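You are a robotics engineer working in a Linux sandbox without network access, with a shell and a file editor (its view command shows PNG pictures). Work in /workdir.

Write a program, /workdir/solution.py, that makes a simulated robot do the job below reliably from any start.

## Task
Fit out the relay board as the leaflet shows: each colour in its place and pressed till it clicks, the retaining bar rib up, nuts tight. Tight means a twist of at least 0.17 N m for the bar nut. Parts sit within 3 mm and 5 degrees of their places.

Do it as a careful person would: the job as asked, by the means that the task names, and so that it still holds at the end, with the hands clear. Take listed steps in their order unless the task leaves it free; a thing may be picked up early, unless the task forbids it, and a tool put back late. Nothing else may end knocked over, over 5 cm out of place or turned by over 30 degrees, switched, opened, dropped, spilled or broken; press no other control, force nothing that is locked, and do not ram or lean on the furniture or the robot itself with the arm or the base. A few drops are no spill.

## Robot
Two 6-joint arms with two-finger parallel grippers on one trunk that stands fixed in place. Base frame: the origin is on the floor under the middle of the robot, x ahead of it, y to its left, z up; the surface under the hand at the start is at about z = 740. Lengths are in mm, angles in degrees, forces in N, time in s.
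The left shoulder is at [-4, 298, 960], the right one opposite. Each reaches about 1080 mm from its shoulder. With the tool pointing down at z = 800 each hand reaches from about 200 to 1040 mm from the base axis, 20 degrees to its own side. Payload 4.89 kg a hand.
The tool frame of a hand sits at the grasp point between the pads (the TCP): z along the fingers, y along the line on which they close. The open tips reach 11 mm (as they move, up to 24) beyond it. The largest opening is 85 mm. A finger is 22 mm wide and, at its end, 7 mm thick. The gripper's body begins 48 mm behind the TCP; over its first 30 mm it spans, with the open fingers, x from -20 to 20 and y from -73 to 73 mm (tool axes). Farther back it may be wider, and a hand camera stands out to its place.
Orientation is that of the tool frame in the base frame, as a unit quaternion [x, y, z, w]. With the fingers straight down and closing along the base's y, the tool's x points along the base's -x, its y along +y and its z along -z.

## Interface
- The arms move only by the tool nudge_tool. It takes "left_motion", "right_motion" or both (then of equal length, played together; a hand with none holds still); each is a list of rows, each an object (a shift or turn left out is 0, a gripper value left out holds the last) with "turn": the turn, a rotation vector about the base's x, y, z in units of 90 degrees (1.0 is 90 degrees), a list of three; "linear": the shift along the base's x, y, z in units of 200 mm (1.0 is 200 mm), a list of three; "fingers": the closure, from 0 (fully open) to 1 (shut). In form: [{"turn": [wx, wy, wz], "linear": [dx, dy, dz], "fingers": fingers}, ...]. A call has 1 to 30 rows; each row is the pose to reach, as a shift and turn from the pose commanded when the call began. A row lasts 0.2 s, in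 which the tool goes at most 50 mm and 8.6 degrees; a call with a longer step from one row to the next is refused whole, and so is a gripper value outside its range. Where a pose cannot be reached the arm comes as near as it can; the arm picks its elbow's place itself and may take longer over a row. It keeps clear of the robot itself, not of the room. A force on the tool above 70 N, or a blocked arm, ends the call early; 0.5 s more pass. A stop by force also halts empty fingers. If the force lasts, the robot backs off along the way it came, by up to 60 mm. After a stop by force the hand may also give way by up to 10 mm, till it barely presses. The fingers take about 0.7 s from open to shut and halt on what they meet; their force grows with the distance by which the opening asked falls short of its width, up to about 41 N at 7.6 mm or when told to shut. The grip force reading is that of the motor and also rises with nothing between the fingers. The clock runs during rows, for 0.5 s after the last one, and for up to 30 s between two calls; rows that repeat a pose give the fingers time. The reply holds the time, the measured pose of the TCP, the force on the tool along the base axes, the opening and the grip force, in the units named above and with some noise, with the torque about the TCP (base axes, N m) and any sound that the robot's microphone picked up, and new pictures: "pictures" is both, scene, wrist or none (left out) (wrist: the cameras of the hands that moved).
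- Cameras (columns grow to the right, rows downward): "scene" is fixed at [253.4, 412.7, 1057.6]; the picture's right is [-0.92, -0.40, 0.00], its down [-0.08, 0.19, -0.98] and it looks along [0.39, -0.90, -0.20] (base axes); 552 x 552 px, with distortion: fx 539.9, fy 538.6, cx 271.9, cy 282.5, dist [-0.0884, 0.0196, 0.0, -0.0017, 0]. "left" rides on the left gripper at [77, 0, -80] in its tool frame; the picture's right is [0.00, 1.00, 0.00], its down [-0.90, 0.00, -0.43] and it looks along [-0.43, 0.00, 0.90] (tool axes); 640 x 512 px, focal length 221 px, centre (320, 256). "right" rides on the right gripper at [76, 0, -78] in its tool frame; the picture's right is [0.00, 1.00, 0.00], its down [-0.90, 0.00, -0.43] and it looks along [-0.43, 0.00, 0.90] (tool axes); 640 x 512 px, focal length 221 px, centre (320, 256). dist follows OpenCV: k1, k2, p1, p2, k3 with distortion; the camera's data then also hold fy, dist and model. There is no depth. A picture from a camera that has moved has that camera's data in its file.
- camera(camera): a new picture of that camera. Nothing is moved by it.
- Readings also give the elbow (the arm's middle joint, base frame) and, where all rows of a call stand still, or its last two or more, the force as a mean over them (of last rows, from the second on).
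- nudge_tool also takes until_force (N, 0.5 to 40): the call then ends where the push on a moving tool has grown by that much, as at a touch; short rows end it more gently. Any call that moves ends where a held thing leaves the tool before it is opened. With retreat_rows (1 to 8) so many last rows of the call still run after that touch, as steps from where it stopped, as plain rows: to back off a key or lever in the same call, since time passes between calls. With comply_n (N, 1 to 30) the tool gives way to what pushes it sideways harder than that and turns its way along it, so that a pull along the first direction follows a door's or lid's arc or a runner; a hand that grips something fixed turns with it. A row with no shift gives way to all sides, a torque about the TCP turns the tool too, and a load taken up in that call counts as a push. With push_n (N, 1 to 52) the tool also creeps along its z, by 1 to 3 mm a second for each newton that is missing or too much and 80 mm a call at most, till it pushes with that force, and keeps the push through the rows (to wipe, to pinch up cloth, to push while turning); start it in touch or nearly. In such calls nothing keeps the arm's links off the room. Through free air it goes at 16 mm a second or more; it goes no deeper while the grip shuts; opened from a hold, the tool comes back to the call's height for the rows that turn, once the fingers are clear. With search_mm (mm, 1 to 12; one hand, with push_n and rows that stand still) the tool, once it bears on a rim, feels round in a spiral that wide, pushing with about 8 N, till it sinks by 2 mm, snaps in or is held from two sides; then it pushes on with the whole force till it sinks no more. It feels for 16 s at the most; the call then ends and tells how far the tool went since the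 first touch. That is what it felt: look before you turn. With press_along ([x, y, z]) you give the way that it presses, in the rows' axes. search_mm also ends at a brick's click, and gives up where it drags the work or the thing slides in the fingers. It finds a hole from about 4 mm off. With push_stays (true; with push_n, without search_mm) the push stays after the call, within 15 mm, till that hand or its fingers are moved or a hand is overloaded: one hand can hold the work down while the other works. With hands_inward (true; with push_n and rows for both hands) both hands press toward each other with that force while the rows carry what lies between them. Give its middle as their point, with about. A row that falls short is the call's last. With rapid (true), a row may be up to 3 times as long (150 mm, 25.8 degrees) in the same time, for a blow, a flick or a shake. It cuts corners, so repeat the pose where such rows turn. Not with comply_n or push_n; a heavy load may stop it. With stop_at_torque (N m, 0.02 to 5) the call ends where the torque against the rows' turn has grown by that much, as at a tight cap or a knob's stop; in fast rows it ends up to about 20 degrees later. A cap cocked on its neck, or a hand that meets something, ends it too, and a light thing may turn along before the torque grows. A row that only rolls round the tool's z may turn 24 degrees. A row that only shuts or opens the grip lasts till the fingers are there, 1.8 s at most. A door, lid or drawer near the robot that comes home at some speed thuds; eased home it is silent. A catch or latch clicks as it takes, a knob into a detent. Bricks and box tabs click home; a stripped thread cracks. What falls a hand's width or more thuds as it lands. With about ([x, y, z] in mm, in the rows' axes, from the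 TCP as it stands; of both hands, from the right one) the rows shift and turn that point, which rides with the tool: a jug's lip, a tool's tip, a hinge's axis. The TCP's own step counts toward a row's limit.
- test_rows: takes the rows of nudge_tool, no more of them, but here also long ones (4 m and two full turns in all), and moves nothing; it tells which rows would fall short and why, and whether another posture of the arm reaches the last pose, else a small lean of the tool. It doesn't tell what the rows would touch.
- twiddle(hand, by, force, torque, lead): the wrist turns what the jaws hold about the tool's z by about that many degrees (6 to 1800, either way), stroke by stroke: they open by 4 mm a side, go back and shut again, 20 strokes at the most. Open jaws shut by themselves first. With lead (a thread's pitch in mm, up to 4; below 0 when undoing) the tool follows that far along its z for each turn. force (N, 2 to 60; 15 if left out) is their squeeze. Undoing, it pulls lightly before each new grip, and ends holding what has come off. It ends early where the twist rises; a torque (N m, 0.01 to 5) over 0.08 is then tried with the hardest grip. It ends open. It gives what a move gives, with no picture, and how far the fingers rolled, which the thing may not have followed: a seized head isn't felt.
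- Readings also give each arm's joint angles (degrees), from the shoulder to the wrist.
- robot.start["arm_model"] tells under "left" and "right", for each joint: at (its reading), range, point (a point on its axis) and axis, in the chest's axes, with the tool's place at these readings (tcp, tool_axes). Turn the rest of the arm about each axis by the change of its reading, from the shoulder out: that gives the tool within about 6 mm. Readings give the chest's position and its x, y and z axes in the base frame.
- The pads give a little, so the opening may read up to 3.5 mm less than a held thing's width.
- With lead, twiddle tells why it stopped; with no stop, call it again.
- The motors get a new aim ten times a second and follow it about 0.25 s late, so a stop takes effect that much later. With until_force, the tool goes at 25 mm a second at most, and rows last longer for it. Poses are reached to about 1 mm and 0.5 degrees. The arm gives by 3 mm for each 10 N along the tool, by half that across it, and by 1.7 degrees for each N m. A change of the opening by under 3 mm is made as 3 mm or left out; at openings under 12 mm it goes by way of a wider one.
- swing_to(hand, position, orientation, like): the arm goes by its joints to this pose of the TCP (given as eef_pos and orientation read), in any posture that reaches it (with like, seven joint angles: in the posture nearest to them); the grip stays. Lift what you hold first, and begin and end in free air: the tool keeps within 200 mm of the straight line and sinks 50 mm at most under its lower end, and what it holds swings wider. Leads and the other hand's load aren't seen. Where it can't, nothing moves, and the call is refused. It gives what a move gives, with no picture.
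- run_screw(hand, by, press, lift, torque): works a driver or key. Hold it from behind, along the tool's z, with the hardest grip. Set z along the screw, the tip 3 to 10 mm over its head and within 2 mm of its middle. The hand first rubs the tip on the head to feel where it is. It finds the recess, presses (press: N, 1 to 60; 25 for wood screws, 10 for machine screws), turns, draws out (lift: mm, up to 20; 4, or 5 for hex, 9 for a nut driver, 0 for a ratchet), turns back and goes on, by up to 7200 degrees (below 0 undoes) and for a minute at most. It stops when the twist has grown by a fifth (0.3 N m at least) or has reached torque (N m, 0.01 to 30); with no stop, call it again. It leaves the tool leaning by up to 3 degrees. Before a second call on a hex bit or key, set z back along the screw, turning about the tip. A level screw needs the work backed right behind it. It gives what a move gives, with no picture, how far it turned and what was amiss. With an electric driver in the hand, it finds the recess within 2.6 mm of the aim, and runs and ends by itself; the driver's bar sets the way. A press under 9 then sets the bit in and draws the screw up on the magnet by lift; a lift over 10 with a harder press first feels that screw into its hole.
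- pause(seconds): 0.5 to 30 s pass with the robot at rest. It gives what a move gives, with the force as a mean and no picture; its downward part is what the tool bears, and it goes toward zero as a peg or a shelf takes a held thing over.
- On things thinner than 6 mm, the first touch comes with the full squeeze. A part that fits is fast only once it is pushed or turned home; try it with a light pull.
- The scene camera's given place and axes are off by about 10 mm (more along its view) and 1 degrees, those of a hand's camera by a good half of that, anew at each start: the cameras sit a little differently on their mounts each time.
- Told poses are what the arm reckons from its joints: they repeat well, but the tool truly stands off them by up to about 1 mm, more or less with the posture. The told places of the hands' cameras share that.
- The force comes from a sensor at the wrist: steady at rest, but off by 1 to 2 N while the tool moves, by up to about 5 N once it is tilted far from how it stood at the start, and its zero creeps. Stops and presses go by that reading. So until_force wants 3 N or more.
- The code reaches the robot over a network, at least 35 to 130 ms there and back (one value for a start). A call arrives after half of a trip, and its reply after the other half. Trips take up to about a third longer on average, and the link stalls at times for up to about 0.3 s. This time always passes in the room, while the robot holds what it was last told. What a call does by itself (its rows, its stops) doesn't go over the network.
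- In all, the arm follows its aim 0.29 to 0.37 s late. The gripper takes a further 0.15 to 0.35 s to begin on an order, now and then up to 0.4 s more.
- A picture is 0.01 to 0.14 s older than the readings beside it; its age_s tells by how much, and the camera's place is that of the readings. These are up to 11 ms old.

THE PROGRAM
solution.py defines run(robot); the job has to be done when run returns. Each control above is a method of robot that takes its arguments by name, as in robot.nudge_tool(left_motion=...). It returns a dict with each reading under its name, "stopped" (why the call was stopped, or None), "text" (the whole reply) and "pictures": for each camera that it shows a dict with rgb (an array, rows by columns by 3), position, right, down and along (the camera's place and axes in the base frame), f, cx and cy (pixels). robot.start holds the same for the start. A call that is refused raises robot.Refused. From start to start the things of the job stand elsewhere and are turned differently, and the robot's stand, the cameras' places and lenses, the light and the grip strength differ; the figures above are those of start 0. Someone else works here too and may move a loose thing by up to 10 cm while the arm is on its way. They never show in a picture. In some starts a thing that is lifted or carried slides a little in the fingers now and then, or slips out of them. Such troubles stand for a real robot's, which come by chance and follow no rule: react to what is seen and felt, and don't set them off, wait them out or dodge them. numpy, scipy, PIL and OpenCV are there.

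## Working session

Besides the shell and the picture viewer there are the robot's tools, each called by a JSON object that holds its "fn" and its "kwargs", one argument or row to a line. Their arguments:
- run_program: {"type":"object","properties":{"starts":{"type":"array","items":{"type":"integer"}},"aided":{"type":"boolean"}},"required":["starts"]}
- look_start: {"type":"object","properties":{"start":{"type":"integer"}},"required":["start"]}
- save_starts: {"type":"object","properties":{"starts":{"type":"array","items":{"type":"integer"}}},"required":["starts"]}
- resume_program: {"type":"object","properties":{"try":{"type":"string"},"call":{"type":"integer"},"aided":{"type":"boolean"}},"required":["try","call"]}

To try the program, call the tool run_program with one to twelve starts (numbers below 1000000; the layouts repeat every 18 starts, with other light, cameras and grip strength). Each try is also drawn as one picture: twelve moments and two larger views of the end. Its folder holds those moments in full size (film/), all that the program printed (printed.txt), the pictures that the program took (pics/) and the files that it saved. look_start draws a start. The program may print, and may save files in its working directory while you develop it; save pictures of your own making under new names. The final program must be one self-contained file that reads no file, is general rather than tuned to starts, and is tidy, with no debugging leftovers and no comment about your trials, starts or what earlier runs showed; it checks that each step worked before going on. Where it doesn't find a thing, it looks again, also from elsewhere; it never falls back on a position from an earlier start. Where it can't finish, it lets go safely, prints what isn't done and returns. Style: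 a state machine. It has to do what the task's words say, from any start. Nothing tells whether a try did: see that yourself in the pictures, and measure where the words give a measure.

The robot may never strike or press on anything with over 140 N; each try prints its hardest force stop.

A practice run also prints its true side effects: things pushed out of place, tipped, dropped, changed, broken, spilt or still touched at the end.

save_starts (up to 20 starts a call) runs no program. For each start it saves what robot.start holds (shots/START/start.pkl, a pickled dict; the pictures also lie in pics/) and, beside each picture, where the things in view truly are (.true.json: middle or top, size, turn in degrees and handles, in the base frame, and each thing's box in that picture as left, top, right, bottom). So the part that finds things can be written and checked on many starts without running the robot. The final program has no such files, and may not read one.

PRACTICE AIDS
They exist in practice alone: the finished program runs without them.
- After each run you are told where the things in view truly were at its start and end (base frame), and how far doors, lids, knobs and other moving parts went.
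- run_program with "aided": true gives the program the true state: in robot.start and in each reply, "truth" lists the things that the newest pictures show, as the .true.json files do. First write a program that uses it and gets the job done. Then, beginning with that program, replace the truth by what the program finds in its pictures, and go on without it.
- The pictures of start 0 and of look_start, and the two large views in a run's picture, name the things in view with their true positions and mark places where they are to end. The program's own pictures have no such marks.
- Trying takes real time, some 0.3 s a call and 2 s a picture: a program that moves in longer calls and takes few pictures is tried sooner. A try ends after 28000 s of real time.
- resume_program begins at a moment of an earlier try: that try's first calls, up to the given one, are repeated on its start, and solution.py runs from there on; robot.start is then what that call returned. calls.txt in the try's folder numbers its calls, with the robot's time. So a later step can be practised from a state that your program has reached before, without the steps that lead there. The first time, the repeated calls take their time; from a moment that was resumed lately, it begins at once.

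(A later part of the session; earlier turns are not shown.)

```bash
cd /workdir && cat dev/src/30_view.py dev/src/40_board.py
```

```text
# ------------------------------------------------------------------------------------- views

def sample(image, pixels, fill=0.0):
    """An image's values at fractional pixels of any shape."""
    flat = pixels.reshape(-1, 2).astype(np.float32)
    padded = np.pad(flat, ((0, 1024 - len(flat) % 1024), (0, 0))).reshape(-1, 1024, 2)
    values = cv2.remap(image, padded, None, cv2.INTER_LINEAR, borderValue=(fill,) * 4)
    return values.reshape(-1, *image.shape[2:])[:len(flat)].reshape(
        pixels.shape[:-1] + image.shape[2:])


def fill_hull(image, pixels, value):
    """Paint the convex hull of fractional pixels."""
    hull = cv2.convexHull(np.round(np.clip(pixels, -5000, 5000) * 16).astype(np.int32))
    cv2.fillConvexPoly(image, hull, value, cv2.LINE_8, 4)


def disc(radius):
    size = 2 * int(round(radius)) + 1
    return cv2.getStructuringElement(cv2.MORPH_ELLIPSE, (size, size))


class View:
    """A picture from a hand camera, with the pose of the tool that carried it."""

    def __init__(self, picture, tool, mount, opening, palette=None):
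        self.rgb = np.asarray(picture['rgb'], np.float32)
        self.focal = picture['f']
        self.centre = np.array([picture['cx'], picture['cy']]) - 0.5
        self.tool, self.opening, self.palette = tool, opening, palette
        self.likenesses = {}
        self.set_mount(mount)

    def set_mount(self, mount):
        """Place the camera on the tool, and work out which pixels the hand leaves free."""
        self.camera = self.tool @ mount
        self.eye = origin(self.camera)
        hand = np.zeros(self.rgb.shape[:2], np.uint8)
        for solid in finger_solids(self.opening) + body_solids(self.opening):
            fill_hull(hand, self.project(place(self.tool, np.vstack(solid))), 1)
        self.free = 1 - cv2.dilate(hand, disc(4)).astype(np.float32)

    def project(self, points, camera=None):
        camera = self.camera if camera is None else camera
        local = (points - origin(camera)) @ camera[:3, :3]
        return self.focal * local[..., :2] / np.maximum(local[..., 2:], 1.0) + self.centre

    def sees(self, points):
        return sample(self.free, self.project(points)) > 0.99

    @property
    def rays(self):
        """The direction in which each pixel looks."""
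        rows, columns = np.indices(self.rgb.shape[:2], np.float32)
        local = np.stack([columns - self.centre[0], rows - self.centre[1], 0 * rows + self.focal], -1)
        return unit(local) @ self.camera[:3, :3].T

    def smooth(self):
        return cv2.GaussianBlur(self.rgb, (0, 0), 0.7)

    def tones(self):
        """The picture on a scale on which edges count alike in light and in shade."""
        tones = np.sqrt(self.smooth / self.palette.white + 0.02)
        return 2.5 * tones - 1.5 * tones.mean(-1, keepdims=True)

    def likeness(self, colour):
        if colour not in self.likenesses:
            self.likenesses[colour] = self.palette.likeness(self.smooth, colour).astype(np.float32)
        return self.likenesses[colour]

    def part_maps(self, colour):
        """How much each pixel looks like a colour, and how little like the table."""
        return cv2.merge([self.likeness(colour), 1 - self.likeness('table')])


# ------------------------------------------------------------------------------------- board
# The board's frame lies on the middle of its face, with x toward the relays and y to the left.

BOARD_HEIGHT = 14.0
BOARD_HALF = (77.0, 130.0)
CIRCUIT_HALF = (70.0, 118.0)
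RIM_HEIGHT, RIM_WIDTH = 6.5, 3.2
RIM_REFLECTION = 4.0     # the rims seem to reach this far into the glossy face
STUD_HEIGHT = 62.0
STUDS = [np.array([42.2, y, 0.0]) for y in (108.0, -108.0)]


@dataclass
class Socket:
    name: str
    centre: np.ndarray
    half: tuple


SOCKETS = [Socket(f'{letter}{k + 1}', np.array([x, ((count - 1) / 2 - k) * pitch, 0]), half)
           for letter, count, x, pitch, half in (('K', 4, 42.2, 48.0, (15.0, 11.9)),
                                                 ('F', 3, -4.7, 55.0, (8.1, 13.0)),
                                                 ('X', 4, -47.4, 52.0, (8.8, 13.2)))
           for k in range(count)]


def board_guesses(views, middle, span, level, cell, count=1):
    """The likeliest poses of the board, by matching its green face in a map of the table."""
    steps = np.arange(-span, span + 1, cell)
    points = np.stack(np.meshgrid(middle[0] + steps, middle[1] + steps, [level]), -1)[:, :, 0]
    total, seen = 0.0, 0.0
    for view in views:
        pixels = view.project(points)
        red, green, blue = np.moveaxis(sample(view.rgb, pixels), -1, 0)
        weight = sample(view.free, pixels) * (green > 30) / length(points - view.eye) ** 4
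        total, seen = total + weight * (green - (red + blue) / 2) / (green + 10), seen + weight
    greenness = total / np.maximum(seen, 1e-20)
    greenness[seen == 0] = np.median(greenness[seen > 0])
    greenness = np.clip(greenness, -0.05, 0.5).astype(np.float32)
    half = int(160 / cell)
    best = np.full(greenness.shape, -1.0)
    best_angle = np.zeros(greenness.shape)
    for angle in np.arange(-180.0, 180.0, cell):
        pattern = np.full((2 * half + 1,) * 2, 0.13, np.float32)
        layers = [(rectangle(*BOARD_HALF), 0.0), (rectangle(*CIRCUIT_HALF), 0.35)]
        for socket in SOCKETS:
            layers += [(rectangle(*socket.half) + socket.centre, 0.0),
                       (rectangle(*np.subtract(socket.half, 4.5)) + socket.centre, 0.3)]
        for outline, value in layers:
            fill_hull(pattern, place(turn(Z, angle), outline)[:, :2] / cell + half, value)
        padded = np.pad(greenness, half, constant_values=np.median(greenness))
        match = cv2.matchTemplate(padded, cv2.GaussianBlur(pattern, (0, 0), 1.0),
                                  cv2.TM_CCOEFF_NORMED)
        best_angle[match > best] = angle
        best = np.maximum(best, match)
    guesses = []
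    for _ in range(count):
        index = np.unravel_index(best.argmax(), best.shape)
        guesses.append(shift(*points[index]) @ turn(Z, best_angle[index]))
        best[length(points - points[index]) < 120] = -1
    return guesses


def match_socket(view, board, socket, reach):
    """The pixel of an empty socket's middle, and how well the picture matches there."""
    pose, fine = board @ shift(*socket.centre), 6
    inner = np.subtract(socket.half, RIM_WIDTH)
    rings = [place(pose, rectangle(*half, z)) for half in (socket.half, inner)
             for z in (-RIM_REFLECTION, RIM_HEIGHT)]
    pixels = view.project(np.array(rings))
    low = np.floor(pixels.min((0, 1))).astype(int) - 3
    size = np.ceil(pixels.max((0, 1))).astype(int) + 4 - low
    window = (slice(low[1] - reach, low[1] + size[1] + reach),
              slice(low[0] - reach, low[0] + size[0] + reach))
    if (low < reach).any() or (low + size + reach > view.rgb.shape[1::-1]).any() \
            or view.free[window].min() < 1:
        return None, 0.0
    outer_foot, outer_top, inner_foot, inner_top = (pixels - low + 0.5) * fine - 0.5
    pattern = np.ones(size[::-1] * fine, np.float32)
    for first, second, shade in ((outer_foot, outer_top, 0.0), (inner_foot, inner_top, 0.0),
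                                 (outer_top, inner_top, 0.4)):
        for k in range(4):
            fill_hull(pattern, np.array([first[k - 1], first[k], second[k], second[k - 1]]), shade)
    pattern = cv2.GaussianBlur(cv2.resize(pattern, size, interpolation=cv2.INTER_AREA), (0, 0), 1.2)
    match = cv2.matchTemplate(view.rgb[window][..., 1].copy(), pattern, cv2.TM_CCOEFF_NORMED)
    row, column = np.unravel_index(match.argmax(), match.shape)
    if not (0 < row < 2 * reach and 0 < column < 2 * reach):
        return None, 0.0
    peak = [at + 0.5 * (before - after) / (before - 2 * top + after) for at, (before, top, after)
            in ((column, match[row, column - 1:column + 2]), (row, match[row - 1:row + 2, column]))]
    return view.project(origin(pose) + Z * RIM_HEIGHT / 2) + peak - reach, match.max()


def socket_sightings(view, board, reach):
    """The empty sockets that a view shows well: their middles on the board, and their pixels."""
    matches = [(socket, *match_socket(view, board, socket, reach)) for socket in SOCKETS]
    good = [(socket.centre + Z * RIM_HEIGHT / 2, pixel) for socket, pixel, quality in matches
            if quality > 0.6]
    return np.reshape([g[0] for g in good], (-1, 3)), np.reshape([g[1] for g in good], (-1, 2))


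def board_in_view(view, board, reach=7):
    """The board's pose as one view has it, and on how many sockets that rests."""
    for reach in (reach, 3):
        points, pixels = socket_sightings(view, board, reach)
        if len(points) < 4:
            return board, 0

        def moved(change, start=board):
            return start @ shift(*change[:3]) @ turn(Z, change[3])

        fit = least_squares(lambda c: (view.project(place(moved(c), points)) - pixels).ravel(),
                            np.zeros(4), loss='cauchy', f_scale=0.7)
        board = moved(fit.x)
    return board, int((length(fit.fun.reshape(-1, 2)) < 1.5).sum())


def calibrate(views, boards, mount, level=None):
    """The camera's mount and the board's pose that agree best with all views of the sockets,
    and with the board's level if that has been felt."""
    board, start = boards[0], mount
    for _ in range(3):
        sightings = [socket_sightings(view, own, 3) for view, own in zip(views, boards)]

        def moved(change, mount=mount, board=board):
            return (mount @ shift(*change[:3]) @ spin(change[3:6]),
                    board @ shift(*change[6:9]) @ turn(Z, change[9]))

        def errors(change):
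            seat, pose = moved(change)
            misses = [(view.project(place(pose, points), view.tool @ seat) - pixels).ravel()
                      for view, (points, pixels) in zip(views, sightings)]
            felt = np.full(30, 0.0 if level is None else origin(pose)[2] - level)
            return np.concatenate(misses + [(origin(seat) - origin(start)) / 40, felt])

        fit = least_squares(errors, np.zeros(10), loss='soft_l1', f_scale=0.4)
        mount, board = moved(fit.x)
        for view in views:
            view.set_mount(mount)
        boards = [board] * len(views)
    return mount, board
```

```bash
cd /workdir && cat dev/src/45_colour.py dev/src/50_parts.py dev/src/52_fit.py
```

```text
# ----------------------------------------------------------------------------------- colours

HUES = {'red': 3.0, 'brown': 22.0, 'orange': 24.0, 'yellow': 45.0, 'green': 110.0, 'blue': 221.0}
TABLE_COLOUR = np.array([0.878, 1.0, 0.905])


def ramp(value, zero, one):
    return np.clip((value - zero) / (one - zero), 0, 1)


def chroma(rgb):
    """Hue and colourfulness as a complex number; glare changes neither."""
    red, green, blue = np.moveaxis(rgb, -1, 0)
    return red - (green + blue) / 2 + 0.866j * (green - blue)


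class Palette:
    """Tells colours apart in the light of the day, which the table round the board shows."""

    def __init__(self, views, board):
        x, y = grid(np.arange(-200.0, 170, 8), np.arange(-300.0, 300, 8))
        points = place(board, np.c_[x, y, 0 * x - BOARD_HEIGHT][(abs(x) > 95) | (abs(y) > 150)])
        table = np.median(np.vstack([sample(view.rgb, view.project(points[view.sees(points)]))
                                     for view in views]), 0)
        self.white = (table / TABLE_COLOUR).astype(np.float32)

    def likeness(self, rgb, colour):
        """How much each pixel looks like a colour, from 0 to 1."""
        rgb = rgb / self.white
        light, colourful = rgb.mean(-1), chroma(rgb)
        tint = colourful / (light + 0.01)
        noise = 0.008 / (light + 0.02)
        if colour == 'table':
            off = abs(tint - chroma(TABLE_COLOUR) / TABLE_COLOUR.mean())
            return ramp(off - noise, 0.075, 0.035) * ramp(light, 0.22, 0.36)
        if colour == 'white':
            return ramp(abs(tint - (0.065 + 0.085j)), 0.095, 0.05) * ramp(light, 0.35, 0.55)
        if colour not in HUES:
            dark, bright = {'black': (-1, 0.72), 'grey': (0.5, 1.7), 'metal': (0.35, 9)}[colour]
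            return (ramp(abs(tint) - noise, 0.08, 0.035) * ramp(light - dark, 0, 0.15)
                    * ramp(bright - light, 0, 0.15))
        off = abs(wrap(np.degrees(np.angle(colourful)) - HUES[colour]))
        like = ramp(off, 15, 8) * ramp(abs(tint), 0.17, 0.28)
        vivid = ramp(np.maximum(abs(tint) / 0.85, abs(colourful) / 0.66), 0.88, 1.1)
        return like * {'orange': vivid, 'brown': 1 - vivid}.get(colour, 1)


# ------------------------------------------------------------------------------------- parts
# A part's frame lies on the middle of its underside as it is fitted: z up, and y across its
# wide side.

def prism(outline, low, high):
    return outline + Z * low, outline + Z * high


class Shape:
    """Convex solids, each either in the part's own colour or in some other."""

    def __init__(self, own, other=()):
        self.solids = list(own) + list(other)
        self.own = np.arange(len(self.solids)) < len(own)
        self.corners = np.vstack([np.vstack(solid) for solid in self.solids])
        self.middle = (self.corners.min(0) + self.corners.max(0)) / 2
        self.radius = length(self.corners - self.middle).max()
        self.planes, edges = [], []
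        for low, high in self.solids:
            outward = unit(np.cross(np.roll(low, -1, 0) - low, Z))
            self.planes.append((np.vstack([outward, -Z, Z]),
                                np.r_[dot(outward, low), -low[0, 2], high[0, 2]]))
            for k in range(len(low)):
                for a, b, faces in ((low[k - 1], low[k], (outward[k - 1], -Z)),
                                    (high[k - 1], high[k], (outward[k - 1], Z)),
                                    (low[k], high[k], (outward[k - 1], outward[k]))):
                    count = round(length(b - a) / max(2.0, self.radius / 30))
                    edges += [(a + (b - a) * (n + 0.5) / count, unit(b - a), *faces)
                              for n in range(count)]
        self.edges = np.array(edges)
        self.surface = np.vstack([skin(*solid, 3.0) for solid in self.solids])

    def cast(self, eye, points):
        """Where the rays from an eye through points first meet the shape (1 is at the point),
        and which solid they meet."""
        depths = []
        for normals, offsets in self.planes:
            rate = (points - eye) @ normals.T + 1e-9
            reach = (offsets - normals @ eye) / rate
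            enter = np.where(rate < 0, reach, -np.inf).max(1)
            depths.append(np.where(enter < np.where(rate > 0, reach, np.inf).min(1), enter, np.inf))
        return np.min(depths, 0), np.argmin(depths, 0)

    def visible_edges(self, eye):
        """Points on the outline and on the sharp edges that an eye sees, and their directions."""
        points, along, first, second = np.moveaxis(self.edges, 1, 0)
        facing = np.array([dot(eye - points, first), dot(eye - points, second)]) > 0
        drawn = (facing[0] != facing[1]) | facing.all(0) & (dot(first, second) < 0.5)
        drawn[drawn] = self.cast(eye, points[drawn])[0] > 1 - 0.4 / length(eye - self.middle)
        return points[drawn], along[drawn]


@dataclass(eq=False)
class Kind:
    name: str
    shape: Shape
    size: tuple          # width along x and y of what the fingers hold, and the height of its top
    grip_from: float     # the height at which that begins
    tips: float          # the height of the fingertips on it while it is fitted
    rating: float        # what a true sighting of it is rated at the least
    round: bool = False

    def rests(self):
        """The poses in which it can rest on a level face, with its middle over the origin, and
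        for each the turn after which it looks the same."""
        ways = [(X, 0, 180), (Y, -90, 360), (X, 90, 360), (X, 180, 180)]
        if self.round:
            ways = [(X, 0, 0), (Y, -90, 180)]
        poses = [turn(axis, angle) @ shift(*-self.shape.middle) for axis, angle, _ in ways]
        return [(shift(z=-place(pose, self.shape.corners)[:, 2].min()) @ pose, way[2])
                for pose, way in zip(poses, ways)]

    def turns(self):
        """The turns after which it looks the same."""
        turns = turn(Z, np.arange(0.0, 360, 15 if self.round else 180))
        return np.concatenate([turns, shift(z=self.size[2]) @ turn(X, 180) @ turns]
                              if self.round else [turns])


def plug(name, size, base, tips, rating):
    """A part with a body and, under it, a narrower base that goes into the socket."""
    shape = Shape([prism(rectangle(size[0] / 2, size[1] / 2), base[2], size[2])],
                  [prism(rectangle(base[0] / 2, base[1] / 2), 0, base[2])])
    return Kind(name, shape, size, base[2], tips, rating)


def tube(name, diameter, height, bore, tips, rating):
    shape = Shape([prism(circle(diameter / 2), 0, height)],
                  [prism(circle(bore / 2, sides=8), -0.05, height + 0.05)])
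    return Kind(name, shape, (diameter, diameter, height), 0.0, tips, rating, True)


PLATE_THICKNESS = 5.0
RELAY = plug('relay', (21.0, 28.0, 40.5), (17.0, 23.5, 7.0), 19.0, 1.08)
FUSE = plug('fuse', (13.0, 25.0, 26.5), (9.5, 20.0, 7.0), 12.0, 1.0)
TERMINAL = plug('terminal', (16.0, 23.0, 23.5), (11.0, 20.0, 7.0), 11.0, 0.85)
PILLAR = tube('pillar', 16.0, 45.0, 6.6, 24.0, 0.85)
NUT = tube('nut', 24.4, 16.0, 5.4, 3.0, 0.8)
BAR = Kind('bar', Shape(
    [prism(rectangle(120, 12), 0, PLATE_THICKNESS), prism(rectangle(70, 7), PLATE_THICKNESS, 14)],
    [prism(circle(4.0, sides=8) + X * x, -0.05, PLATE_THICKNESS + 0.05) for x in (-108, 108)]),
    (140.0, 14.0, 14.0), PLATE_THICKNESS, 6.5, 0.85)
BOARD_SHAPE = Shape([prism(rectangle(*BOARD_HALF), -BOARD_HEIGHT, 0)]
                    + [prism(rectangle(*s.half) + s.centre, 0, RIM_HEIGHT) for s in SOCKETS]
                    + [prism(circle(3.5, sides=8) + stud, 0, STUD_HEIGHT) for stud in STUDS])


@dataclass(eq=False)
class Step:
    """A part that the leaflet asks for, and its place on the board."""
    name: str
    kind: Kind
    colour: str
    place: np.ndarray
    entry: float         # how far above its place it first meets the board

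    def __str__(self):
        return f'{self.colour} {self.kind.name} {self.name}'


def leaflet():
    """The leaflet's steps, in their order."""
    plugs = ([(RELAY, colour) for colour in ('orange', 'blue', 'blue', 'orange')]
             + [(FUSE, colour) for colour in ('red', 'yellow', 'brown')]
             + [(TERMINAL, colour) for colour in ('green', 'green', 'grey', 'green')])
    steps = [Step('in ' + socket.name, kind, colour,
                  shift(*socket.centre) @ turn(Z, 90 * (kind is RELAY)), RIM_HEIGHT)
             for socket, (kind, colour) in zip(SOCKETS, plugs)]
    studs = list(zip(('on the left stud', 'on the right stud'), STUDS))
    steps += [Step(name, PILLAR, 'white', shift(*stud), STUD_HEIGHT) for name, stud in studs]
    level = PILLAR.size[2]
    steps += [Step('on the pillars', BAR, 'metal', shift(STUDS[0][0], 0, level) @ turn(Z, 90),
                   STUD_HEIGHT - level)]
    level += PLATE_THICKNESS
    return steps + [Step(name, NUT, 'black', shift(*stud + Z * level), STUD_HEIGHT - level)
                    for name, stud in studs]


# ---------------------------------------------------------------------- finding parts in views

class Match:
    """Rates poses of a part against one view, by edges and by colours.  What is visible is
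    worked out once, so the poses must be near the one that is given."""

    # What the part's colour, and any colour but the table's, count for: round the part, on its
    # other solids and on its own.
    COLOUR_WEIGHTS = np.array([[-1.0, -0.4], [-0.5, 1.0], [1.0, 0.0]])

    def __init__(self, view, kind, colour, pose):
        self.view, self.maps = view, view.part_maps(colour)
        shape = kind.shape
        eye = place(invert(pose), view.eye[None])[0]
        points, along = shape.visible_edges(eye)
        seen = view.sees(place(pose, points))
        self.edges = points[seen]
        run = (view.project(place(pose, self.edges + along[seen]))
               - view.project(place(pose, self.edges)))
        self.across = 0.8 * unit(run)[:, ::-1] * [1, -1]
        self.edge_weights = length(run) / max(length(run).sum(), 1e-9)

        ahead = unit(shape.middle - eye)
        first = unit(np.cross(ahead, np.eye(3)[abs(ahead).argmin()] if kind is not BAR else X))
        axes = np.array([first, np.cross(ahead, first)])
        flat = (shape.corners - eye) @ axes.T * (
            length(shape.middle - eye) / ((shape.corners - eye) @ ahead))[:, None]
        steps = [np.arange(low - 5, high + 5, 2.2) for low, high in zip(flat.min(0), flat.max(0))]
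        points = shape.middle + np.stack(grid(*steps), -1) @ axes
        depth, solid = shape.cast(eye, points)
        hit = np.isfinite(depth)
        points[hit] = eye + (points[hit] - eye) * depth[hit, None]
        near = ndimage.binary_dilation(hit.reshape(len(steps[0]), -1), iterations=2).ravel()
        seen = near & view.sees(place(pose, points))
        self.share = (hit & seen).sum() / hit.sum()
        self.points = points[seen]
        role = (1 * hit + (hit & shape.own[solid]))[seen]
        self.weights = self.COLOUR_WEIGHTS[role].ravel() / max((role > 0).sum(), 1)

    def edge_strength(self, poses):
        pixels = self.view.project(place(poses, self.edges))
        step = length(sample(self.view.tones, pixels + self.across)
                      - sample(self.view.tones, pixels - self.across))
        return step / (step + 0.1) @ self.edge_weights

    def colour_fit(self, poses):
        values = sample(self.maps, self.view.project(place(poses, self.points)))
        return values.reshape(poses.shape[:-2] + (-1,)) @ self.weights

    def __call__(self, poses):
        return self.edge_strength(poses) + 0.7 * self.colour_fit(poses)


def rate(matches, poses):
    """The mean rating of poses over several views, each by how much of the part it shows."""
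    return sum(match.share * match(poses) for match in matches) / max(
        sum(match.share for match in matches), 0.3)


def refine(views, kind, colour, pose, spread, axes=np.eye(4), rounds=9):
    """Search round a pose for the best one.  The spread gives how far to shift along the given
    axes and to turn about them."""
    random = np.random.default_rng(0)
    free = np.flatnonzero(spread)
    pivot = shift(*place(pose, kind.shape.middle[None])[0] - origin(axes)) @ axes
    count = 30 + 25 * len(free)

    def moved(values):
        change = np.zeros(values.shape[:-1] + (6,))
        change[..., free] = values
        return pivot @ shift(*change.T[:3]) @ spin(change[..., 3:]) @ invert(pivot) @ pose

    mean, cover = np.zeros(len(free)), np.diag(np.square(spread)[free]).astype(float)
    for step in range(rounds):
        if step % 3 == 0:
            matches = [Match(view, kind, colour, moved(mean)) for view in views]
        values = np.vstack([mean, random.multivariate_normal(mean, cover, count)])
        best = values[np.argsort(-rate(matches, moved(values)))[:count // 7]]
        cover = 0.25 * cover + 0.75 * (best - mean).T @ (best - mean) / len(best)
        mean = best.mean(0)
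    return moved(mean), float(rate(matches, moved(mean)))


def fit_resting(views, kind, colour, spot):
    """The best pose of a part that rests near a spot, and its rating."""
    x, y = grid(*[np.arange(-6.0, 7, 2)] * 2)
    guesses = []
    for rest, period in kind.rests:
        for yaw in np.arange(0, max(period, 1), 15):
            pose = shift(*spot) @ turn(Z, yaw) @ rest
            matches = [Match(view, kind, colour, pose) for view in views[:2]]
            ratings = rate(matches, shift(x, y) @ pose)
            best = ratings.argmax()
            guesses.append((ratings[best], shift(x[best], y[best]) @ pose, period))
    guesses.sort(key=lambda guess: -guess[0])
    fits = [refine(views[:2], kind, colour, pose, (1.5, 1.5, 0, 0, 0, 6 * (period > 0)), rounds=4)
            + (period,) for _, pose, period in guesses[:5]]
    pose, _, period = max(fits, key=lambda fit: fit[1])
    return refine(views, kind, colour, pose, (0.8, 0.8, 0, 0, 0, 2 * (period > 0)), rounds=6)
```

```bash
cd /workdir && cat dev/src/55_map.py dev/src/60_plan.py
```

```text
# ------------------------------------------------------------------------------- the table top
# Maps have cells of 1 mm.  Their frame is the board's, lowered to the table.

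MAP_LOW = np.array([-420, -560])
MAP_SIZE = np.array([920, 1360])
UNSEEN = 270
LEAFLET_SLOPE = 1.8
LEVELS = (0, 3, 6, 10, 14, 18, 22, 27, 32, 38, 45, 52, 60, 70, 82, 96, 115, 140, 170, 210)


def footprint(points, margin=0):
    """The cells under the hull of some points."""
    cells = np.zeros(MAP_SIZE, np.uint8)
    fill_hull(cells, (points[:, :2] - MAP_LOW)[:, ::-1], 1)
    return cv2.dilate(cells, disc(margin)) > 0


def paint(heights, shape, pose):
    """Raise a map to the top of a shape."""
    corners = place(pose, shape.corners)[:, :2]
    low = np.clip(np.floor(corners.min(0)).astype(int) - MAP_LOW, 0, MAP_SIZE - 1)
    high = np.clip(np.ceil(corners.max(0)).astype(int) - MAP_LOW, 0, MAP_SIZE - 1) + 1
    x, y = grid(*[np.arange(a, b) for a, b in zip(low, high)])
    far = 1e6
    eye = np.r_[corners.mean(0), far]
    depth = shape.cast(place(invert(pose), eye[None])[0],
                       place(invert(pose), np.c_[x + MAP_LOW[0], y + MAP_LOW[1], 0 * x]))[0]
    heights[x, y] = np.maximum(heights[x, y], np.clip(np.round(far * (1 - depth)), 0, UNSEEN))


class TableMap:
    """How high things on the table can be at the most: nothing stands where a camera has seen
    through to the bare table."""

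    def __init__(self, table):
        self.table = table
        self.heights = np.full(MAP_SIZE, UNSEEN, np.int16)
        self.bare = np.zeros(MAP_SIZE, bool)

    def homography(self, view, level):
        """From the map's columns and rows at a level to a view's pixels."""
        lens = np.array([[view.focal, 0, view.centre[0], 0], [0, view.focal, view.centre[1], 0],
                         [0, 0, 1, 0]])
        cells = np.array([[0, 1, MAP_LOW[0]], [1, 0, MAP_LOW[1]], [0, 0, level], [0, 0, 1]])
        return lens @ invert(view.camera) @ self.table @ cells

    def to_map(self, view, mask, level):
        return cv2.warpPerspective(mask, self.homography(view, level), tuple(MAP_SIZE[::-1]),
                                   flags=cv2.INTER_NEAREST | cv2.WARP_INVERSE_MAP) > 0

    def update(self, view, known):
        """Lower the map where a view shows bare table, and raise it where the view shows
        something that neither the map nor the known heights account for."""
        height = view.eye[2] - origin(self.table)[2]
        levels = [level for level in LEVELS if level < height - 25]
        usable = (view.free > 0.99) & (-view.rays[..., 2] > max(height / 480, 0.4))
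        table = view.likeness('table')
        clear = cv2.medianBlur((usable & (table > 0.85)).astype(np.uint8), 3)
        patches = ndimage.label(cv2.morphologyEx(clear, cv2.MORPH_OPEN, disc(1)))[0]
        clear = ((patches > 0) & (np.bincount(patches.ravel())[patches] > 1500)).astype(np.uint8)
        for level in levels[::-1]:
            seen = self.to_map(view, clear, level)
            self.heights[seen & (self.heights > level)] = level
        self.bare |= seen
        standing = np.maximum(self.heights, known)
        hidden = np.zeros_like(clear)
        for level in levels:
            hidden |= cv2.warpPerspective((standing > level).astype(np.uint8),
                                          self.homography(view, level), clear.shape[::-1],
                                          flags=cv2.INTER_NEAREST)
        new = usable & (table < 0.2) & (cv2.dilate(hidden, disc(4)) == 0)
        new = cv2.morphologyEx(new.astype(np.uint8), cv2.MORPH_OPEN, disc(3))
        for level in levels if new.any() else ():
            if 0 < level <= PILLAR.size[2]:
                self.heights[self.to_map(view, new, level) & (self.heights < level)] = level

    def find_bounds(self):
        """Work out the table's front edge, the walls beside it and the foot of the leaflets."""
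        x, y = (np.arange(size) + low for size, low in zip(MAP_SIZE, MAP_LOW))
        self.front = x[self.bare.sum(1) > 100][0]
        rows = self.bare[(x > self.front) & (x < 150)]
        right, left = y[rows.argmax(1)], y[::-1][rows[:, ::-1].argmax(1)]
        self.walls = tuple(
            np.median(edge) + 12 * side if np.percentile(abs(edge - np.median(edge)), 70) < 3
            else 5000.0 * side for edge, side in ((right, -1), (left, 1)))
        covered = ~ndimage.maximum_filter1d(self.bare, 61, axis=0, origin=-30) & (x > 120)[:, None]
        foot = ndimage.median_filter(x[covered.argmax(0)], 101)
        self.ceiling = np.where(x[:, None] > foot, 8 + LEAFLET_SLOPE * (x[:, None] - foot), UNSEEN)
        inside = (y > np.median(right)) & (y < np.median(left))
        self.open_top = (x[:, None] > self.front) & (x[:, None] < foot) & inside
        beside = (y < self.walls[0] + 16) | (y > self.walls[1] - 16)
        self.ceiling[(x[:, None] < self.front + 3) | beside] = 0
        self.ceiling = np.minimum(self.ceiling, UNSEEN).astype(np.int16)


def evidence(views, table, colour, levels, cell):
    """A coarse map of how much the views agree on a colour at any of some levels."""
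    x, y = np.meshgrid(*[np.arange(0, size, cell) + low for size, low in zip(MAP_SIZE, MAP_LOW)],
                       indexing='ij')
    layers = []
    for level in levels:
        points = place(table, np.stack([x, y, 0 * x + level], -1))
        total, seen = 0.0, (520.0 / 200) ** -4
        for view in views:
            pixels = view.project(points)
            weight = sample(view.free, pixels) * (length(points - view.eye) / 200) ** -4
            total, seen = total + weight * sample(view.likeness(colour), pixels), seen + weight
        layers.append(total / seen)
    return np.max(layers, 0).astype(np.float32)


def views_of(views, point, count, radius=22.0):
    """The views that show a place best, and from different sides."""
    ring = point + circle(radius, sides=6)
    ranks = {view: length(view.eye - point) + 0.5 * length((view.eye - point)[:2])
             + 300 * (1 - view.sees(ring).mean()) for view in views if view.sees(point[None])[0]}
    chosen = []
    while ranks and len(chosen) < count:
        chosen.append(min(ranks, key=ranks.get))
        del ranks[chosen[-1]]
        for view in ranks:
            ranks[view] += 100 * (unit(view.eye - point) @ unit(chosen[-1].eye - point) > 0.97)
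    return chosen


def find_parts(views, table, kind, colour, where, count, level=0.0):
    """The poses of up to so many parts of a kind that rest on a level, in those cells of the map."""
    cell = 3
    top = place(kind.rests[0 if kind.round else 1][0], kind.shape.corners)[:, 2].max()
    found = evidence(views, table, colour, level + np.array([11, top - 2]), cell)
    found = (cv2.GaussianBlur(found, (0, 0), 4 / cell)
             - cv2.morphologyEx(found, cv2.MORPH_OPEN, np.ones((1, 66 // cell))))
    found *= where[::cell, ::cell]
    cells = np.moveaxis(np.indices(found.shape), 0, -1) * cell + MAP_LOW
    fits = []
    for _ in range(count + 3):
        if found.max() < 0.25:
            break
        near = length(cells - cells.reshape(-1, 2)[found.argmax()]) < kind.shape.radius
        spot = place(table, np.r_[cells[near & (found > 0.7 * found.max())].mean(0), level][None])[0]
        found[near] = 0
        best = views_of(views, spot + Z * top / 2, 3)
        pose, rating = fit_resting(best, kind, colour, spot) if best else (None, 0.0)
        if rating > kind.rating:
            fits.append((pose, rating))
            found[footprint(place(invert(table) @ pose, kind.shape.corners), 8)[::cell, ::cell]] = 0
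    return [pose for pose, _ in sorted(fits, key=lambda fit: -fit[1])[:count]]


def find_bar(views, table, where):
    """The bar's pose and its rating.  It may rest at a slant, or rolled onto an edge."""
    cell, half = 3, 45
    found = evidence(views, table, 'metal', (10, 22), cell)
    best, best_angle = np.zeros(found.shape), np.zeros(found.shape)
    for angle in np.arange(0.0, 180, 2):
        pattern = np.zeros((2 * half + 1,) * 2, np.float32)
        for outline, value in ((rectangle(130, 26), -0.4), (rectangle(118, 12), 1.0)):
            fill_hull(pattern, place(turn(Z, angle), outline)[:, 1::-1] / cell + half, value)
        match = cv2.filter2D(found, -1, pattern / (pattern > 0).sum()) * where[::cell, ::cell]
        best_angle[match > best] = angle
        best = np.maximum(best, match)
    fits = []
    for _ in range(3):
        peak = np.unravel_index(best.argmax(), best.shape)
        if best[peak] < 0.2 or fits and fits[0][1] > BAR.rating:
            break
        pose = table @ shift(*np.multiply(peak, cell) + MAP_LOW, 9) @ turn(Z, best_angle[peak])
        fits.append(fit_bar(views_of(views, origin(pose), 5, 110), pose))
        best[length(np.moveaxis(np.indices(best.shape), 0, -1) - peak) * cell < 40] = 0
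    return max(fits, key=lambda fit: fit[1], default=(None, 0.0))


def fit_bar(views, pose):
    fits = [refine(views, BAR, 'metal', pose @ shift(z=7) @ turn(X, roll) @ shift(z=-7),
                   (5, 3, 5, 8, 2.5, 1.2), pose, 9) for roll in (0, 35, -35)]
    pose = max(fits, key=lambda fit: fit[1])[0]
    return refine(views, BAR, 'metal', pose, (1.5, 1, 1.5, 5, 0.7, 0.4), pose, 12)


# ---------------------------------------------------------------------------------- planning

class Space:
    """Heights over the table and the walls round it: tells where the hand and the arm fit."""

    def __init__(self, table, heights, walls, open_top=None):
        self.table, self.heights, self.walls, self.open_top = table, heights, walls, open_top
        self.level = origin(table)[2]
        self.grown = {}

    def cells(self, points):
        """Points in the table's frame, and the cells under them."""
        local = place(invert(self.table), points)
        cells = np.clip(np.round(local[..., :2] - MAP_LOW).astype(int), 0, MAP_SIZE - 1)
        return local, (cells[..., 0], cells[..., 1])

    def distances(self):
        inner = cv2.erode(self.open_top.astype(np.uint8), np.ones((41, 41)))
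        return cv2.distanceTransform(inner * (self.heights <= 3).astype(np.uint8), cv2.DIST_L2, 5)

    def room(self, points):
        """How far sets of points keep from other things, and from a strip along the table's edges."""
        return self.distances[self.cells(points)[1]].min(-1)

    def heights_within(self, radius):
        """The greatest height within a radius of each cell."""
        if radius not in self.grown:
            grown = self.heights
            for _ in range(int(radius // 5)):
                grown = cv2.dilate(grown, disc(5))
            self.grown[radius] = cv2.dilate(grown, disc(radius % 5))
        return self.grown[radius]

    def holds(self, points, radius, headroom):
        """Whether all points of a set (the last axis but one) keep their distance."""
        local, cells = self.cells(points)
        above = local[..., 2] > self.heights_within(radius)[cells] + headroom
        inside = (local[..., 1] > self.walls[0] + radius) & (local[..., 1] < self.walls[1] - radius)
        return (above & inside).all(-1)

    def admits(self, arm, poses, opening, margin, load=None):
        """Which tool poses the arm can take, with a margin round the fingers and their load."""
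        fingers, body = hand_points(round(opening))
        headroom = 1.4 if margin < 8 else margin
        _, good, links = arm.solve(poses)
        good[good] = self.holds(links[good], 46, 46)
        tests = [(body, margin + 4, min(margin + 3, 10)), (fingers, margin, headroom)]
        for points, radius, above in tests + ([] if load is None else [(load, margin, headroom)]):
            for stride in (13, 1):
                for some in np.array_split(np.flatnonzero(good), len(good) // 300 + 1):
                    good[some] = self.holds(place(poses[some], points[::stride]), radius, above)
        return good


def route(arm, space, start, goal, opening, load=None):
    """Rows for a free way between two poses: up, across as low as will do, and down."""
    def raised(pose, height):
        return shift(z=max(space.level + height - origin(pose)[2], 0)) @ pose

    def across(first, second):
        return space.admits(arm, arm.trace(first, second, 12, 5), opening, 12, load).all()

    def rows(*keys):
        keys = [start, *keys, goal]
        legs = [arm.trace(a, b, 45 if 0 < k < len(keys) - 2 else 28)
                for k, (a, b) in enumerate(zip(keys, keys[1:])) if not np.allclose(a, b)]
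        return np.concatenate(legs) if legs else goal[None]

    heights = (45, 65, 90, 120, 160, 210, 270)
    for via_hub in (False, True):
        for height in heights:
            first, last = raised(start, height), raised(goal, height)
            upright = np.concatenate([arm.trace(start, first, 10), arm.trace(last, goal, 10)])
            if not arm.solve(upright)[1].all() or not space.holds(
                    arm.solve(upright)[2] + Z * 200, 42, 0).all():
                continue
            if not via_hub and across(first, last):
                return rows(first, last)
            for pull in (0.8, 0.6) if via_hub else ():
                middle = arm.blend(first, last, [0.5])[0]
                hub = upright_near(arm, middle, pull, space.level + height)
                if across(first, hub) and across(hub, last):
                    return rows(first, hub, last)
    return None


def upright_near(arm, pose, pull, height):
    """A pose with the tool straight down, drawn in from a given pose toward the arm's middle."""
    out = origin(pose) - arm.shoulder
    ahead = unit(unit(out * [1, 1, 0]) + (1 - pull) * 2 * X)
    spot = arm.shoulder + ahead * max(pull * length(out[:2]), 450)
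    roll = -arm.side * arm.solve(pose)[0][5]
    bearing = math.degrees(math.atan2(ahead[1], ahead[0]) - math.asin(
        arm.offset / length((spot - arm.shoulder)[:2])))
    return shift(spot[0], spot[1], height) @ turn(Z, bearing + roll) @ DOWN


def viewpoints(arm, target, distance, yaws, pitches, rolls=(0.0,)):
    """Tool poses that show a target in the free part of the picture, and their angles."""
    yaw, pitch, roll = grid(yaws, pitches, rolls)
    tools = turn(Z, yaw) @ turn(X, roll) @ turn(Y, -pitch) @ DOWN
    spot = origin(arm.mount) + distance * unit(np.array([-0.2, 0.0, 1.0]))
    return shift(*target) @ tools @ shift(*-spot), yaw, pitch, roll
```

```bash
cd /workdir && cat dev/src/65_grips.py dev/src/70_bench.py
```

```text
# ------------------------------------------------------------------------------------- grips
# A grip is the pose of the tool in the frame of the part that it holds.

@dataclass
class Grips:
    poses: np.ndarray
    widths: np.ndarray       # between the pads
    tips: np.ndarray         # the corners of the fingertips
    costs: np.ndarray


def faces_of(kind):
    """The pairs of faces by which a part can be held: a frame between them, with y along the
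    line on which the fingers close, the faces' half extents along its x and z, and their gap."""
    x, y, top = kind.size
    body, half = shift(z=(kind.grip_from + top) / 2), (top - kind.grip_from) / 2
    if kind.round:
        return [(body @ turn(Z, angle), 4.0, half, y) for angle in range(0, 360, 15)]
    faces = [(body @ turn(Z, angle), x / 2, half, y) for angle in (0, 180)]
    if kind is not BAR:
        faces += [(body @ turn(Z, angle), y / 2, half, x) for angle in (90, 270)]
        faces += [(shift(z=top / 2) @ turn(X, angle), x / 2 - 2, y / 2 - 2, top + 0.5)
                  for angle in (90, 270)]
    return faces


@functools.cache
def grips_of(kind):
    """Every grip in which enough of the pads bears on a part."""
    groups = []
    tilt, aside, depth = grid(np.arange(0.0, 360, 10), np.arange(-9.0, 10, 3), np.arange(-12, 22, 1.0))
    tips = turn(Y, tilt) @ shift(aside, 0, depth)
    for face, half_x, half_z, width in faces_of(kind):
        x, z = grid(*[(np.arange(8) - 3.5) / 4 * min(half, 22) for half in (half_x, half_z)])
        on_pad = place(invert(tips), np.c_[x, 0 * x, z])
        covered = ((abs(on_pad[..., 0]) < 11) & (on_pad[..., 2] < 0)).mean(1)
        area = 4 * min(half_x, 22) * min(half_z, 22)
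        bearing = np.minimum(covered * area / min(area, 330), 1)
        corners = place(face @ tips, rectangle(11, width / 2 + 7.5))
        good = bearing > 0.28
        if kind is BAR:
            good &= (corners[..., 2].min(1) > PLATE_THICKNESS + 1) & (abs(tilt - 180) <= 30)
        costs = 25 * (1 - bearing) ** 2 + 0.25 * abs(aside) + 4 * (width > kind.size[1] + 1)
        groups.append((face @ tips[good] @ shift(z=-tip_reach(width)), np.full(good.sum(), width),
                       corners[good], costs[good]))
    return Grips(*map(np.concatenate, zip(*groups)))


def fitting_grips(kind):
    """The grips, straight from above, in which a part is fitted."""
    return kind.turns[:24] @ shift(z=kind.tips + tip_reach(kind.size[1])) @ DOWN


def turning_grips(kind):
    """Grips in which a part that lies on its side is easily stood up."""
    tip = shift(7.5 - kind.size[0] / 2, 0, kind.size[2] / 2 + 1)
    return (tip @ turn(Y, -120) @ turn(Z, 180) @ shift(z=-tip_reach(kind.size[1])))[None]


def lean(poses):
    """How far tools are from pointing straight down."""
    return np.degrees(np.arccos(np.clip(-poses[..., 2, 2], -1, 1)))


def effort(arm, poses, start):
    """A cost for going to poses from a given one, and for straining the arm there."""
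    joints, good, _ = arm.solve(poses)
    travel = abs(joints - arm.solve(start)[0]) @ [0.03, 0.03, 0.03, 0.02, 0.02, 0.012]
    spare = np.minimum(joints - arm.limits[:, 0], arm.limits[:, 1] - joints)
    return np.where(good, travel + 5 * ramp(spare, 18, 0).sum(-1), np.inf)


def first_admitted(costs, admits, limit=1):
    """The indices of the cheapest few candidates that pass a test."""
    order, passed = np.argsort(costs)[:np.isfinite(costs).sum()], []
    for start in range(0, len(order), 150):
        some = order[start:start + 150]
        passed += list(some[admits(some)])
        if len(passed) >= limit:
            break
    return passed[:limit]


@dataclass
class Plan:
    """How to take a part, and where to put it: in its place, or on the table for another grip."""
    grip: np.ndarray
    width: float
    gap: float               # between each open pad and the part
    target: np.ndarray
    final: bool

    @property
    def opening(self):
        return self.width + 2 * self.gap


class Planner:
    """Finds grips for one part, and spots to put it down, among everything else."""

    GAPS = ((8.0, 3.0), (5.0, 2.0), (3.0, 1.0))      # finger gaps, and margins round the fingers

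    def __init__(self, arm, space, kind):
        self.arm, self.space, self.kind = arm, space, kind

    def takes(self, tools, width, gap, margin):
        """Which tool poses leave room to come down open, to shut and to look from above."""
        good = self.space.admits(self.arm, tools, width + 2 * gap, margin)
        good[good] = self.space.admits(self.arm, tools[good], width, margin)
        good[good] = self.space.admits(self.arm, hover(tools[good]), width + 2 * gap, margin)
        return good

    def plan(self, pose, goal):
        """The shortest way on for a part; without a goal it is only moved aside."""
        ways = [(0, 0), (0, 1), (1, 0), (1, 1), (0, 2), (1, 2), (2, 0), (2, 1), (2, 2)]
        for way, tier in ways:
            gap, margin = self.GAPS[tier]
            if way == 0:
                plan = self.direct(pose, goal, gap, margin) if goal is not None else None
            elif way == 1 or not (self.kind.round or self.kind is BAR):
                plan = self.by_way_of_table(pose, way == 1, gap, margin)
            if plan:
                return plan
        return None

    def direct(self, pose, goal, gap, margin):
        grips, width = fitting_grips(self.kind), self.kind.size[1]
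        if self.kind.round:
            grips = np.concatenate([grips, self.kind.turns[-1] @ grips])
        tools = pose @ grips
        costs = effort(self.arm, tools, self.arm.pose) + np.where(lean(tools) < 50, 0, np.inf)
        if self.kind is not BAR:
            costs[lean(tools) > 3] = np.inf
        for k in first_admitted(costs, lambda some: self.takes(tools[some], width, gap, margin), 3):
            target = self.fitting_pose(goal, grips[k], tools[k])
            if target is not None:
                return Plan(grips[k], width, gap, target, True)
        return None

    def fitting_pose(self, goal, grip, start):
        """Of the like poses of a part in its place, the one that suits a grip best."""
        targets = goal @ self.kind.turns
        tools = targets @ grip
        costs = effort(self.arm, tools, start) + np.where(lean(tools) < 12, 0, np.inf)
        best = first_admitted(costs, lambda some: self.takes(
            tools[some], self.kind.size[1], RELEASE_GAP, 1.5))
        return targets[best[0]] if best else None

    def by_way_of_table(self, pose, upright, gap, margin):
        grips = grips_of(self.kind)
        rest = self.kind.rests[0 if upright else 1][0]
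        tools = pose @ grips.poses
        under = (grips.tips @ pose[2, :3] + pose[2, 3]).min(1) - self.space.level
        later = (grips.tips @ rest[2, :3] + rest[2, 3]).min(1)
        leans = np.array([lean(tools), lean(rest @ grips.poses)])
        able = np.flatnonzero((under > 1.9) & (later > 2.4) & (leans < 72).all(0)
                              & (abs((rest @ grips.poses)[:, 2, 1]) < 0.1))
        costs = (grips.costs[able] + ((leans[:, able] / 30) ** 2).sum(0)
                 + effort(self.arm, tools[able], self.arm.pose))
        widths = grips.widths[able]

        def admits(some):
            good = np.zeros(len(some), bool)
            for width in np.unique(widths[some]):
                same = widths[some] == width
                good[same] = self.takes(tools[able[some[same]]], width, gap, margin)
            return good

        for _ in range(8):
            for k in first_admitted(costs, admits):
                grip = grips.poses[able[k]]
                target = self.spot(upright, grip, widths[k], pose @ grip)
                if target is not None:
                    return Plan(grip, widths[k], gap, target, False)
                costs[(costs < costs[k]) | (abs(grips.poses[able, :3, :3] - grip[:3, :3]).max(
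                    (1, 2)) < 0.01)] = np.inf
                break
            else:
                break
        return None

    def spot(self, upright, grip, width, start):
        """A pose on bare table for a held part, from which it can be taken on."""
        kind, space = self.kind, self.space
        rest = kind.rests[0 if upright else 1][0]
        next_grips = fitting_grips(kind)[::4 if kind.round else 1] if upright else turning_grips(kind)
        x, y, yaw = grid(np.arange(-200.0, 180, 20), np.arange(-400.0, 400, 20), np.arange(0.0, 360, 15))
        poses = space.table @ shift(x, y) @ turn(Z, yaw) @ rest
        room = space.room(place(poses, kind.shape.surface[::7] if kind is BAR else kind.shape.corners))
        poses, room = poses[room > 12], room[room > 12]
        costs = (effort(self.arm, poses @ grip, start) + 12 * ramp(room, 42, 12)
                 + np.min([effort(self.arm, poses @ g, start) for g in next_grips], 0)
                 + length(origin(poses) - origin(start)) / 50
                 + length(origin(poses) - origin(space.table)) / 120)

        def admits(some):
            good = self.takes(poses[some] @ grip, width, 7.0, 3.0)
            good[good] = np.any([self.takes(poses[some[good]] @ g, kind.size[1], 8.0, 3.0)
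                                 for g in next_grips], 0)
            return good

        best = first_admitted(costs, admits)
        return poses[best[0]] if best else None


RELEASE_GAP = 4.0
HOVER = 45.0


def hover(tools):
    """Poses above those of a grip; the way down keeps the part between the fingers."""
    across = tools[..., :3, 1]
    up = unit(Z - across * across[..., 2:])
    return shift(*np.moveaxis(HOVER * up, -1, 0)) @ tools


# ------------------------------------------------------------------------------------- bench

@dataclass(eq=False)
class Part:
    kind: Kind
    colour: str
    pose: np.ndarray
    fitted: bool = False

    @property
    def middle(self):
        return place(self.pose, self.kind.shape.middle[None])[0]


def blind_space(board):
    """The room that can be counted on round the board before the table is mapped."""
    behind = np.arange(MAP_SIZE[0]) + MAP_LOW[0] - 165
    heights = np.clip(behind * LEAFLET_SLOPE, 70, UNSEEN).astype(np.int16)
    return Space(board @ shift(z=-BOARD_HEIGHT), np.tile(heights[:, None], MAP_SIZE[1]), (-435, 5000))


class Bench:
    """What is known of the board, the table and the parts, and the moves that rely on it."""

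    def __init__(self, arm, board):
        self.arm, self.board = arm, board
        self.palette = self.map = self.held = None
        self.parts = []

    @property
    def table(self):
        return self.board @ shift(z=-BOARD_HEIGHT)

    def outline(self, part, margin):
        return footprint(place(invert(self.table) @ part.pose, part.kind.shape.corners), margin)

    def known_heights(self, without=None):
        heights = np.zeros(MAP_SIZE, np.int16)
        paint(heights, BOARD_SHAPE, shift(z=BOARD_HEIGHT))
        for part in self.parts:
            if part is not without and part is not self.held:
                paint(heights, part.kind.shape, invert(self.table) @ part.pose)
        return heights

    def space(self, without=None):
        """The room for the arm, perhaps as if one part were not there."""
        if self.map is None:
            return blind_space(self.board)
        heights = np.minimum(self.map.heights, self.map.ceiling)
        heights[footprint(rectangle(*BOARD_HALF), 2)] = 0
        for part in self.parts:
            if part is not self.held:
                heights[self.outline(part, 3)] = 0
        return Space(self.table, np.maximum(heights, self.known_heights(without)), self.map.walls,
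                     self.map.open_top)

    def notice(self, view):
        """Take a view into the map."""
        view.palette = self.palette
        if self.map is not None and self.held is None:
            self.map.update(view, self.known_heights())
        return view

    def go(self, pose, opening=None, load=None, look=False):
        """Go to a pose by a free way."""
        opening = opening or self.arm.opening
        way = route(self.arm, self.space(), self.arm.pose, pose, max(opening, self.arm.opening), load)
        if way is None:
            raise Trouble('there is no free way')
        view = self.arm.follow(way, None if self.held else opening, look)
        return self.notice(view) if look else None

    def look_at(self, target, distance, yaw=None, pitch=0.0):
        """A view of a place, from about the given side or from where the hand is."""
        arm, space = self.arm, self.space()
        poses, yaws, pitches, rolls = viewpoints(
            arm, target, distance, np.arange(-180.0, 180, 15), pitch + np.array([0, 10, 20, 30, 45]),
            (0, 15, -15, 30, -30))
        costs = abs(pitches - pitch) + abs(rolls) + 2 * effort(arm, poses, arm.pose)
        costs += 0 if yaw is None else abs(wrap(yaws - yaw - heading(self.board))) / 2
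        for k in first_admitted(costs, lambda some: space.admits(
                arm, poses[some], FULL_OPENING, 12), 6):
            way = route(arm, space, arm.pose, poses[k], FULL_OPENING)
            if way is not None:
                return self.notice(arm.follow(way, FULL_OPENING, look=True))
        return None
```

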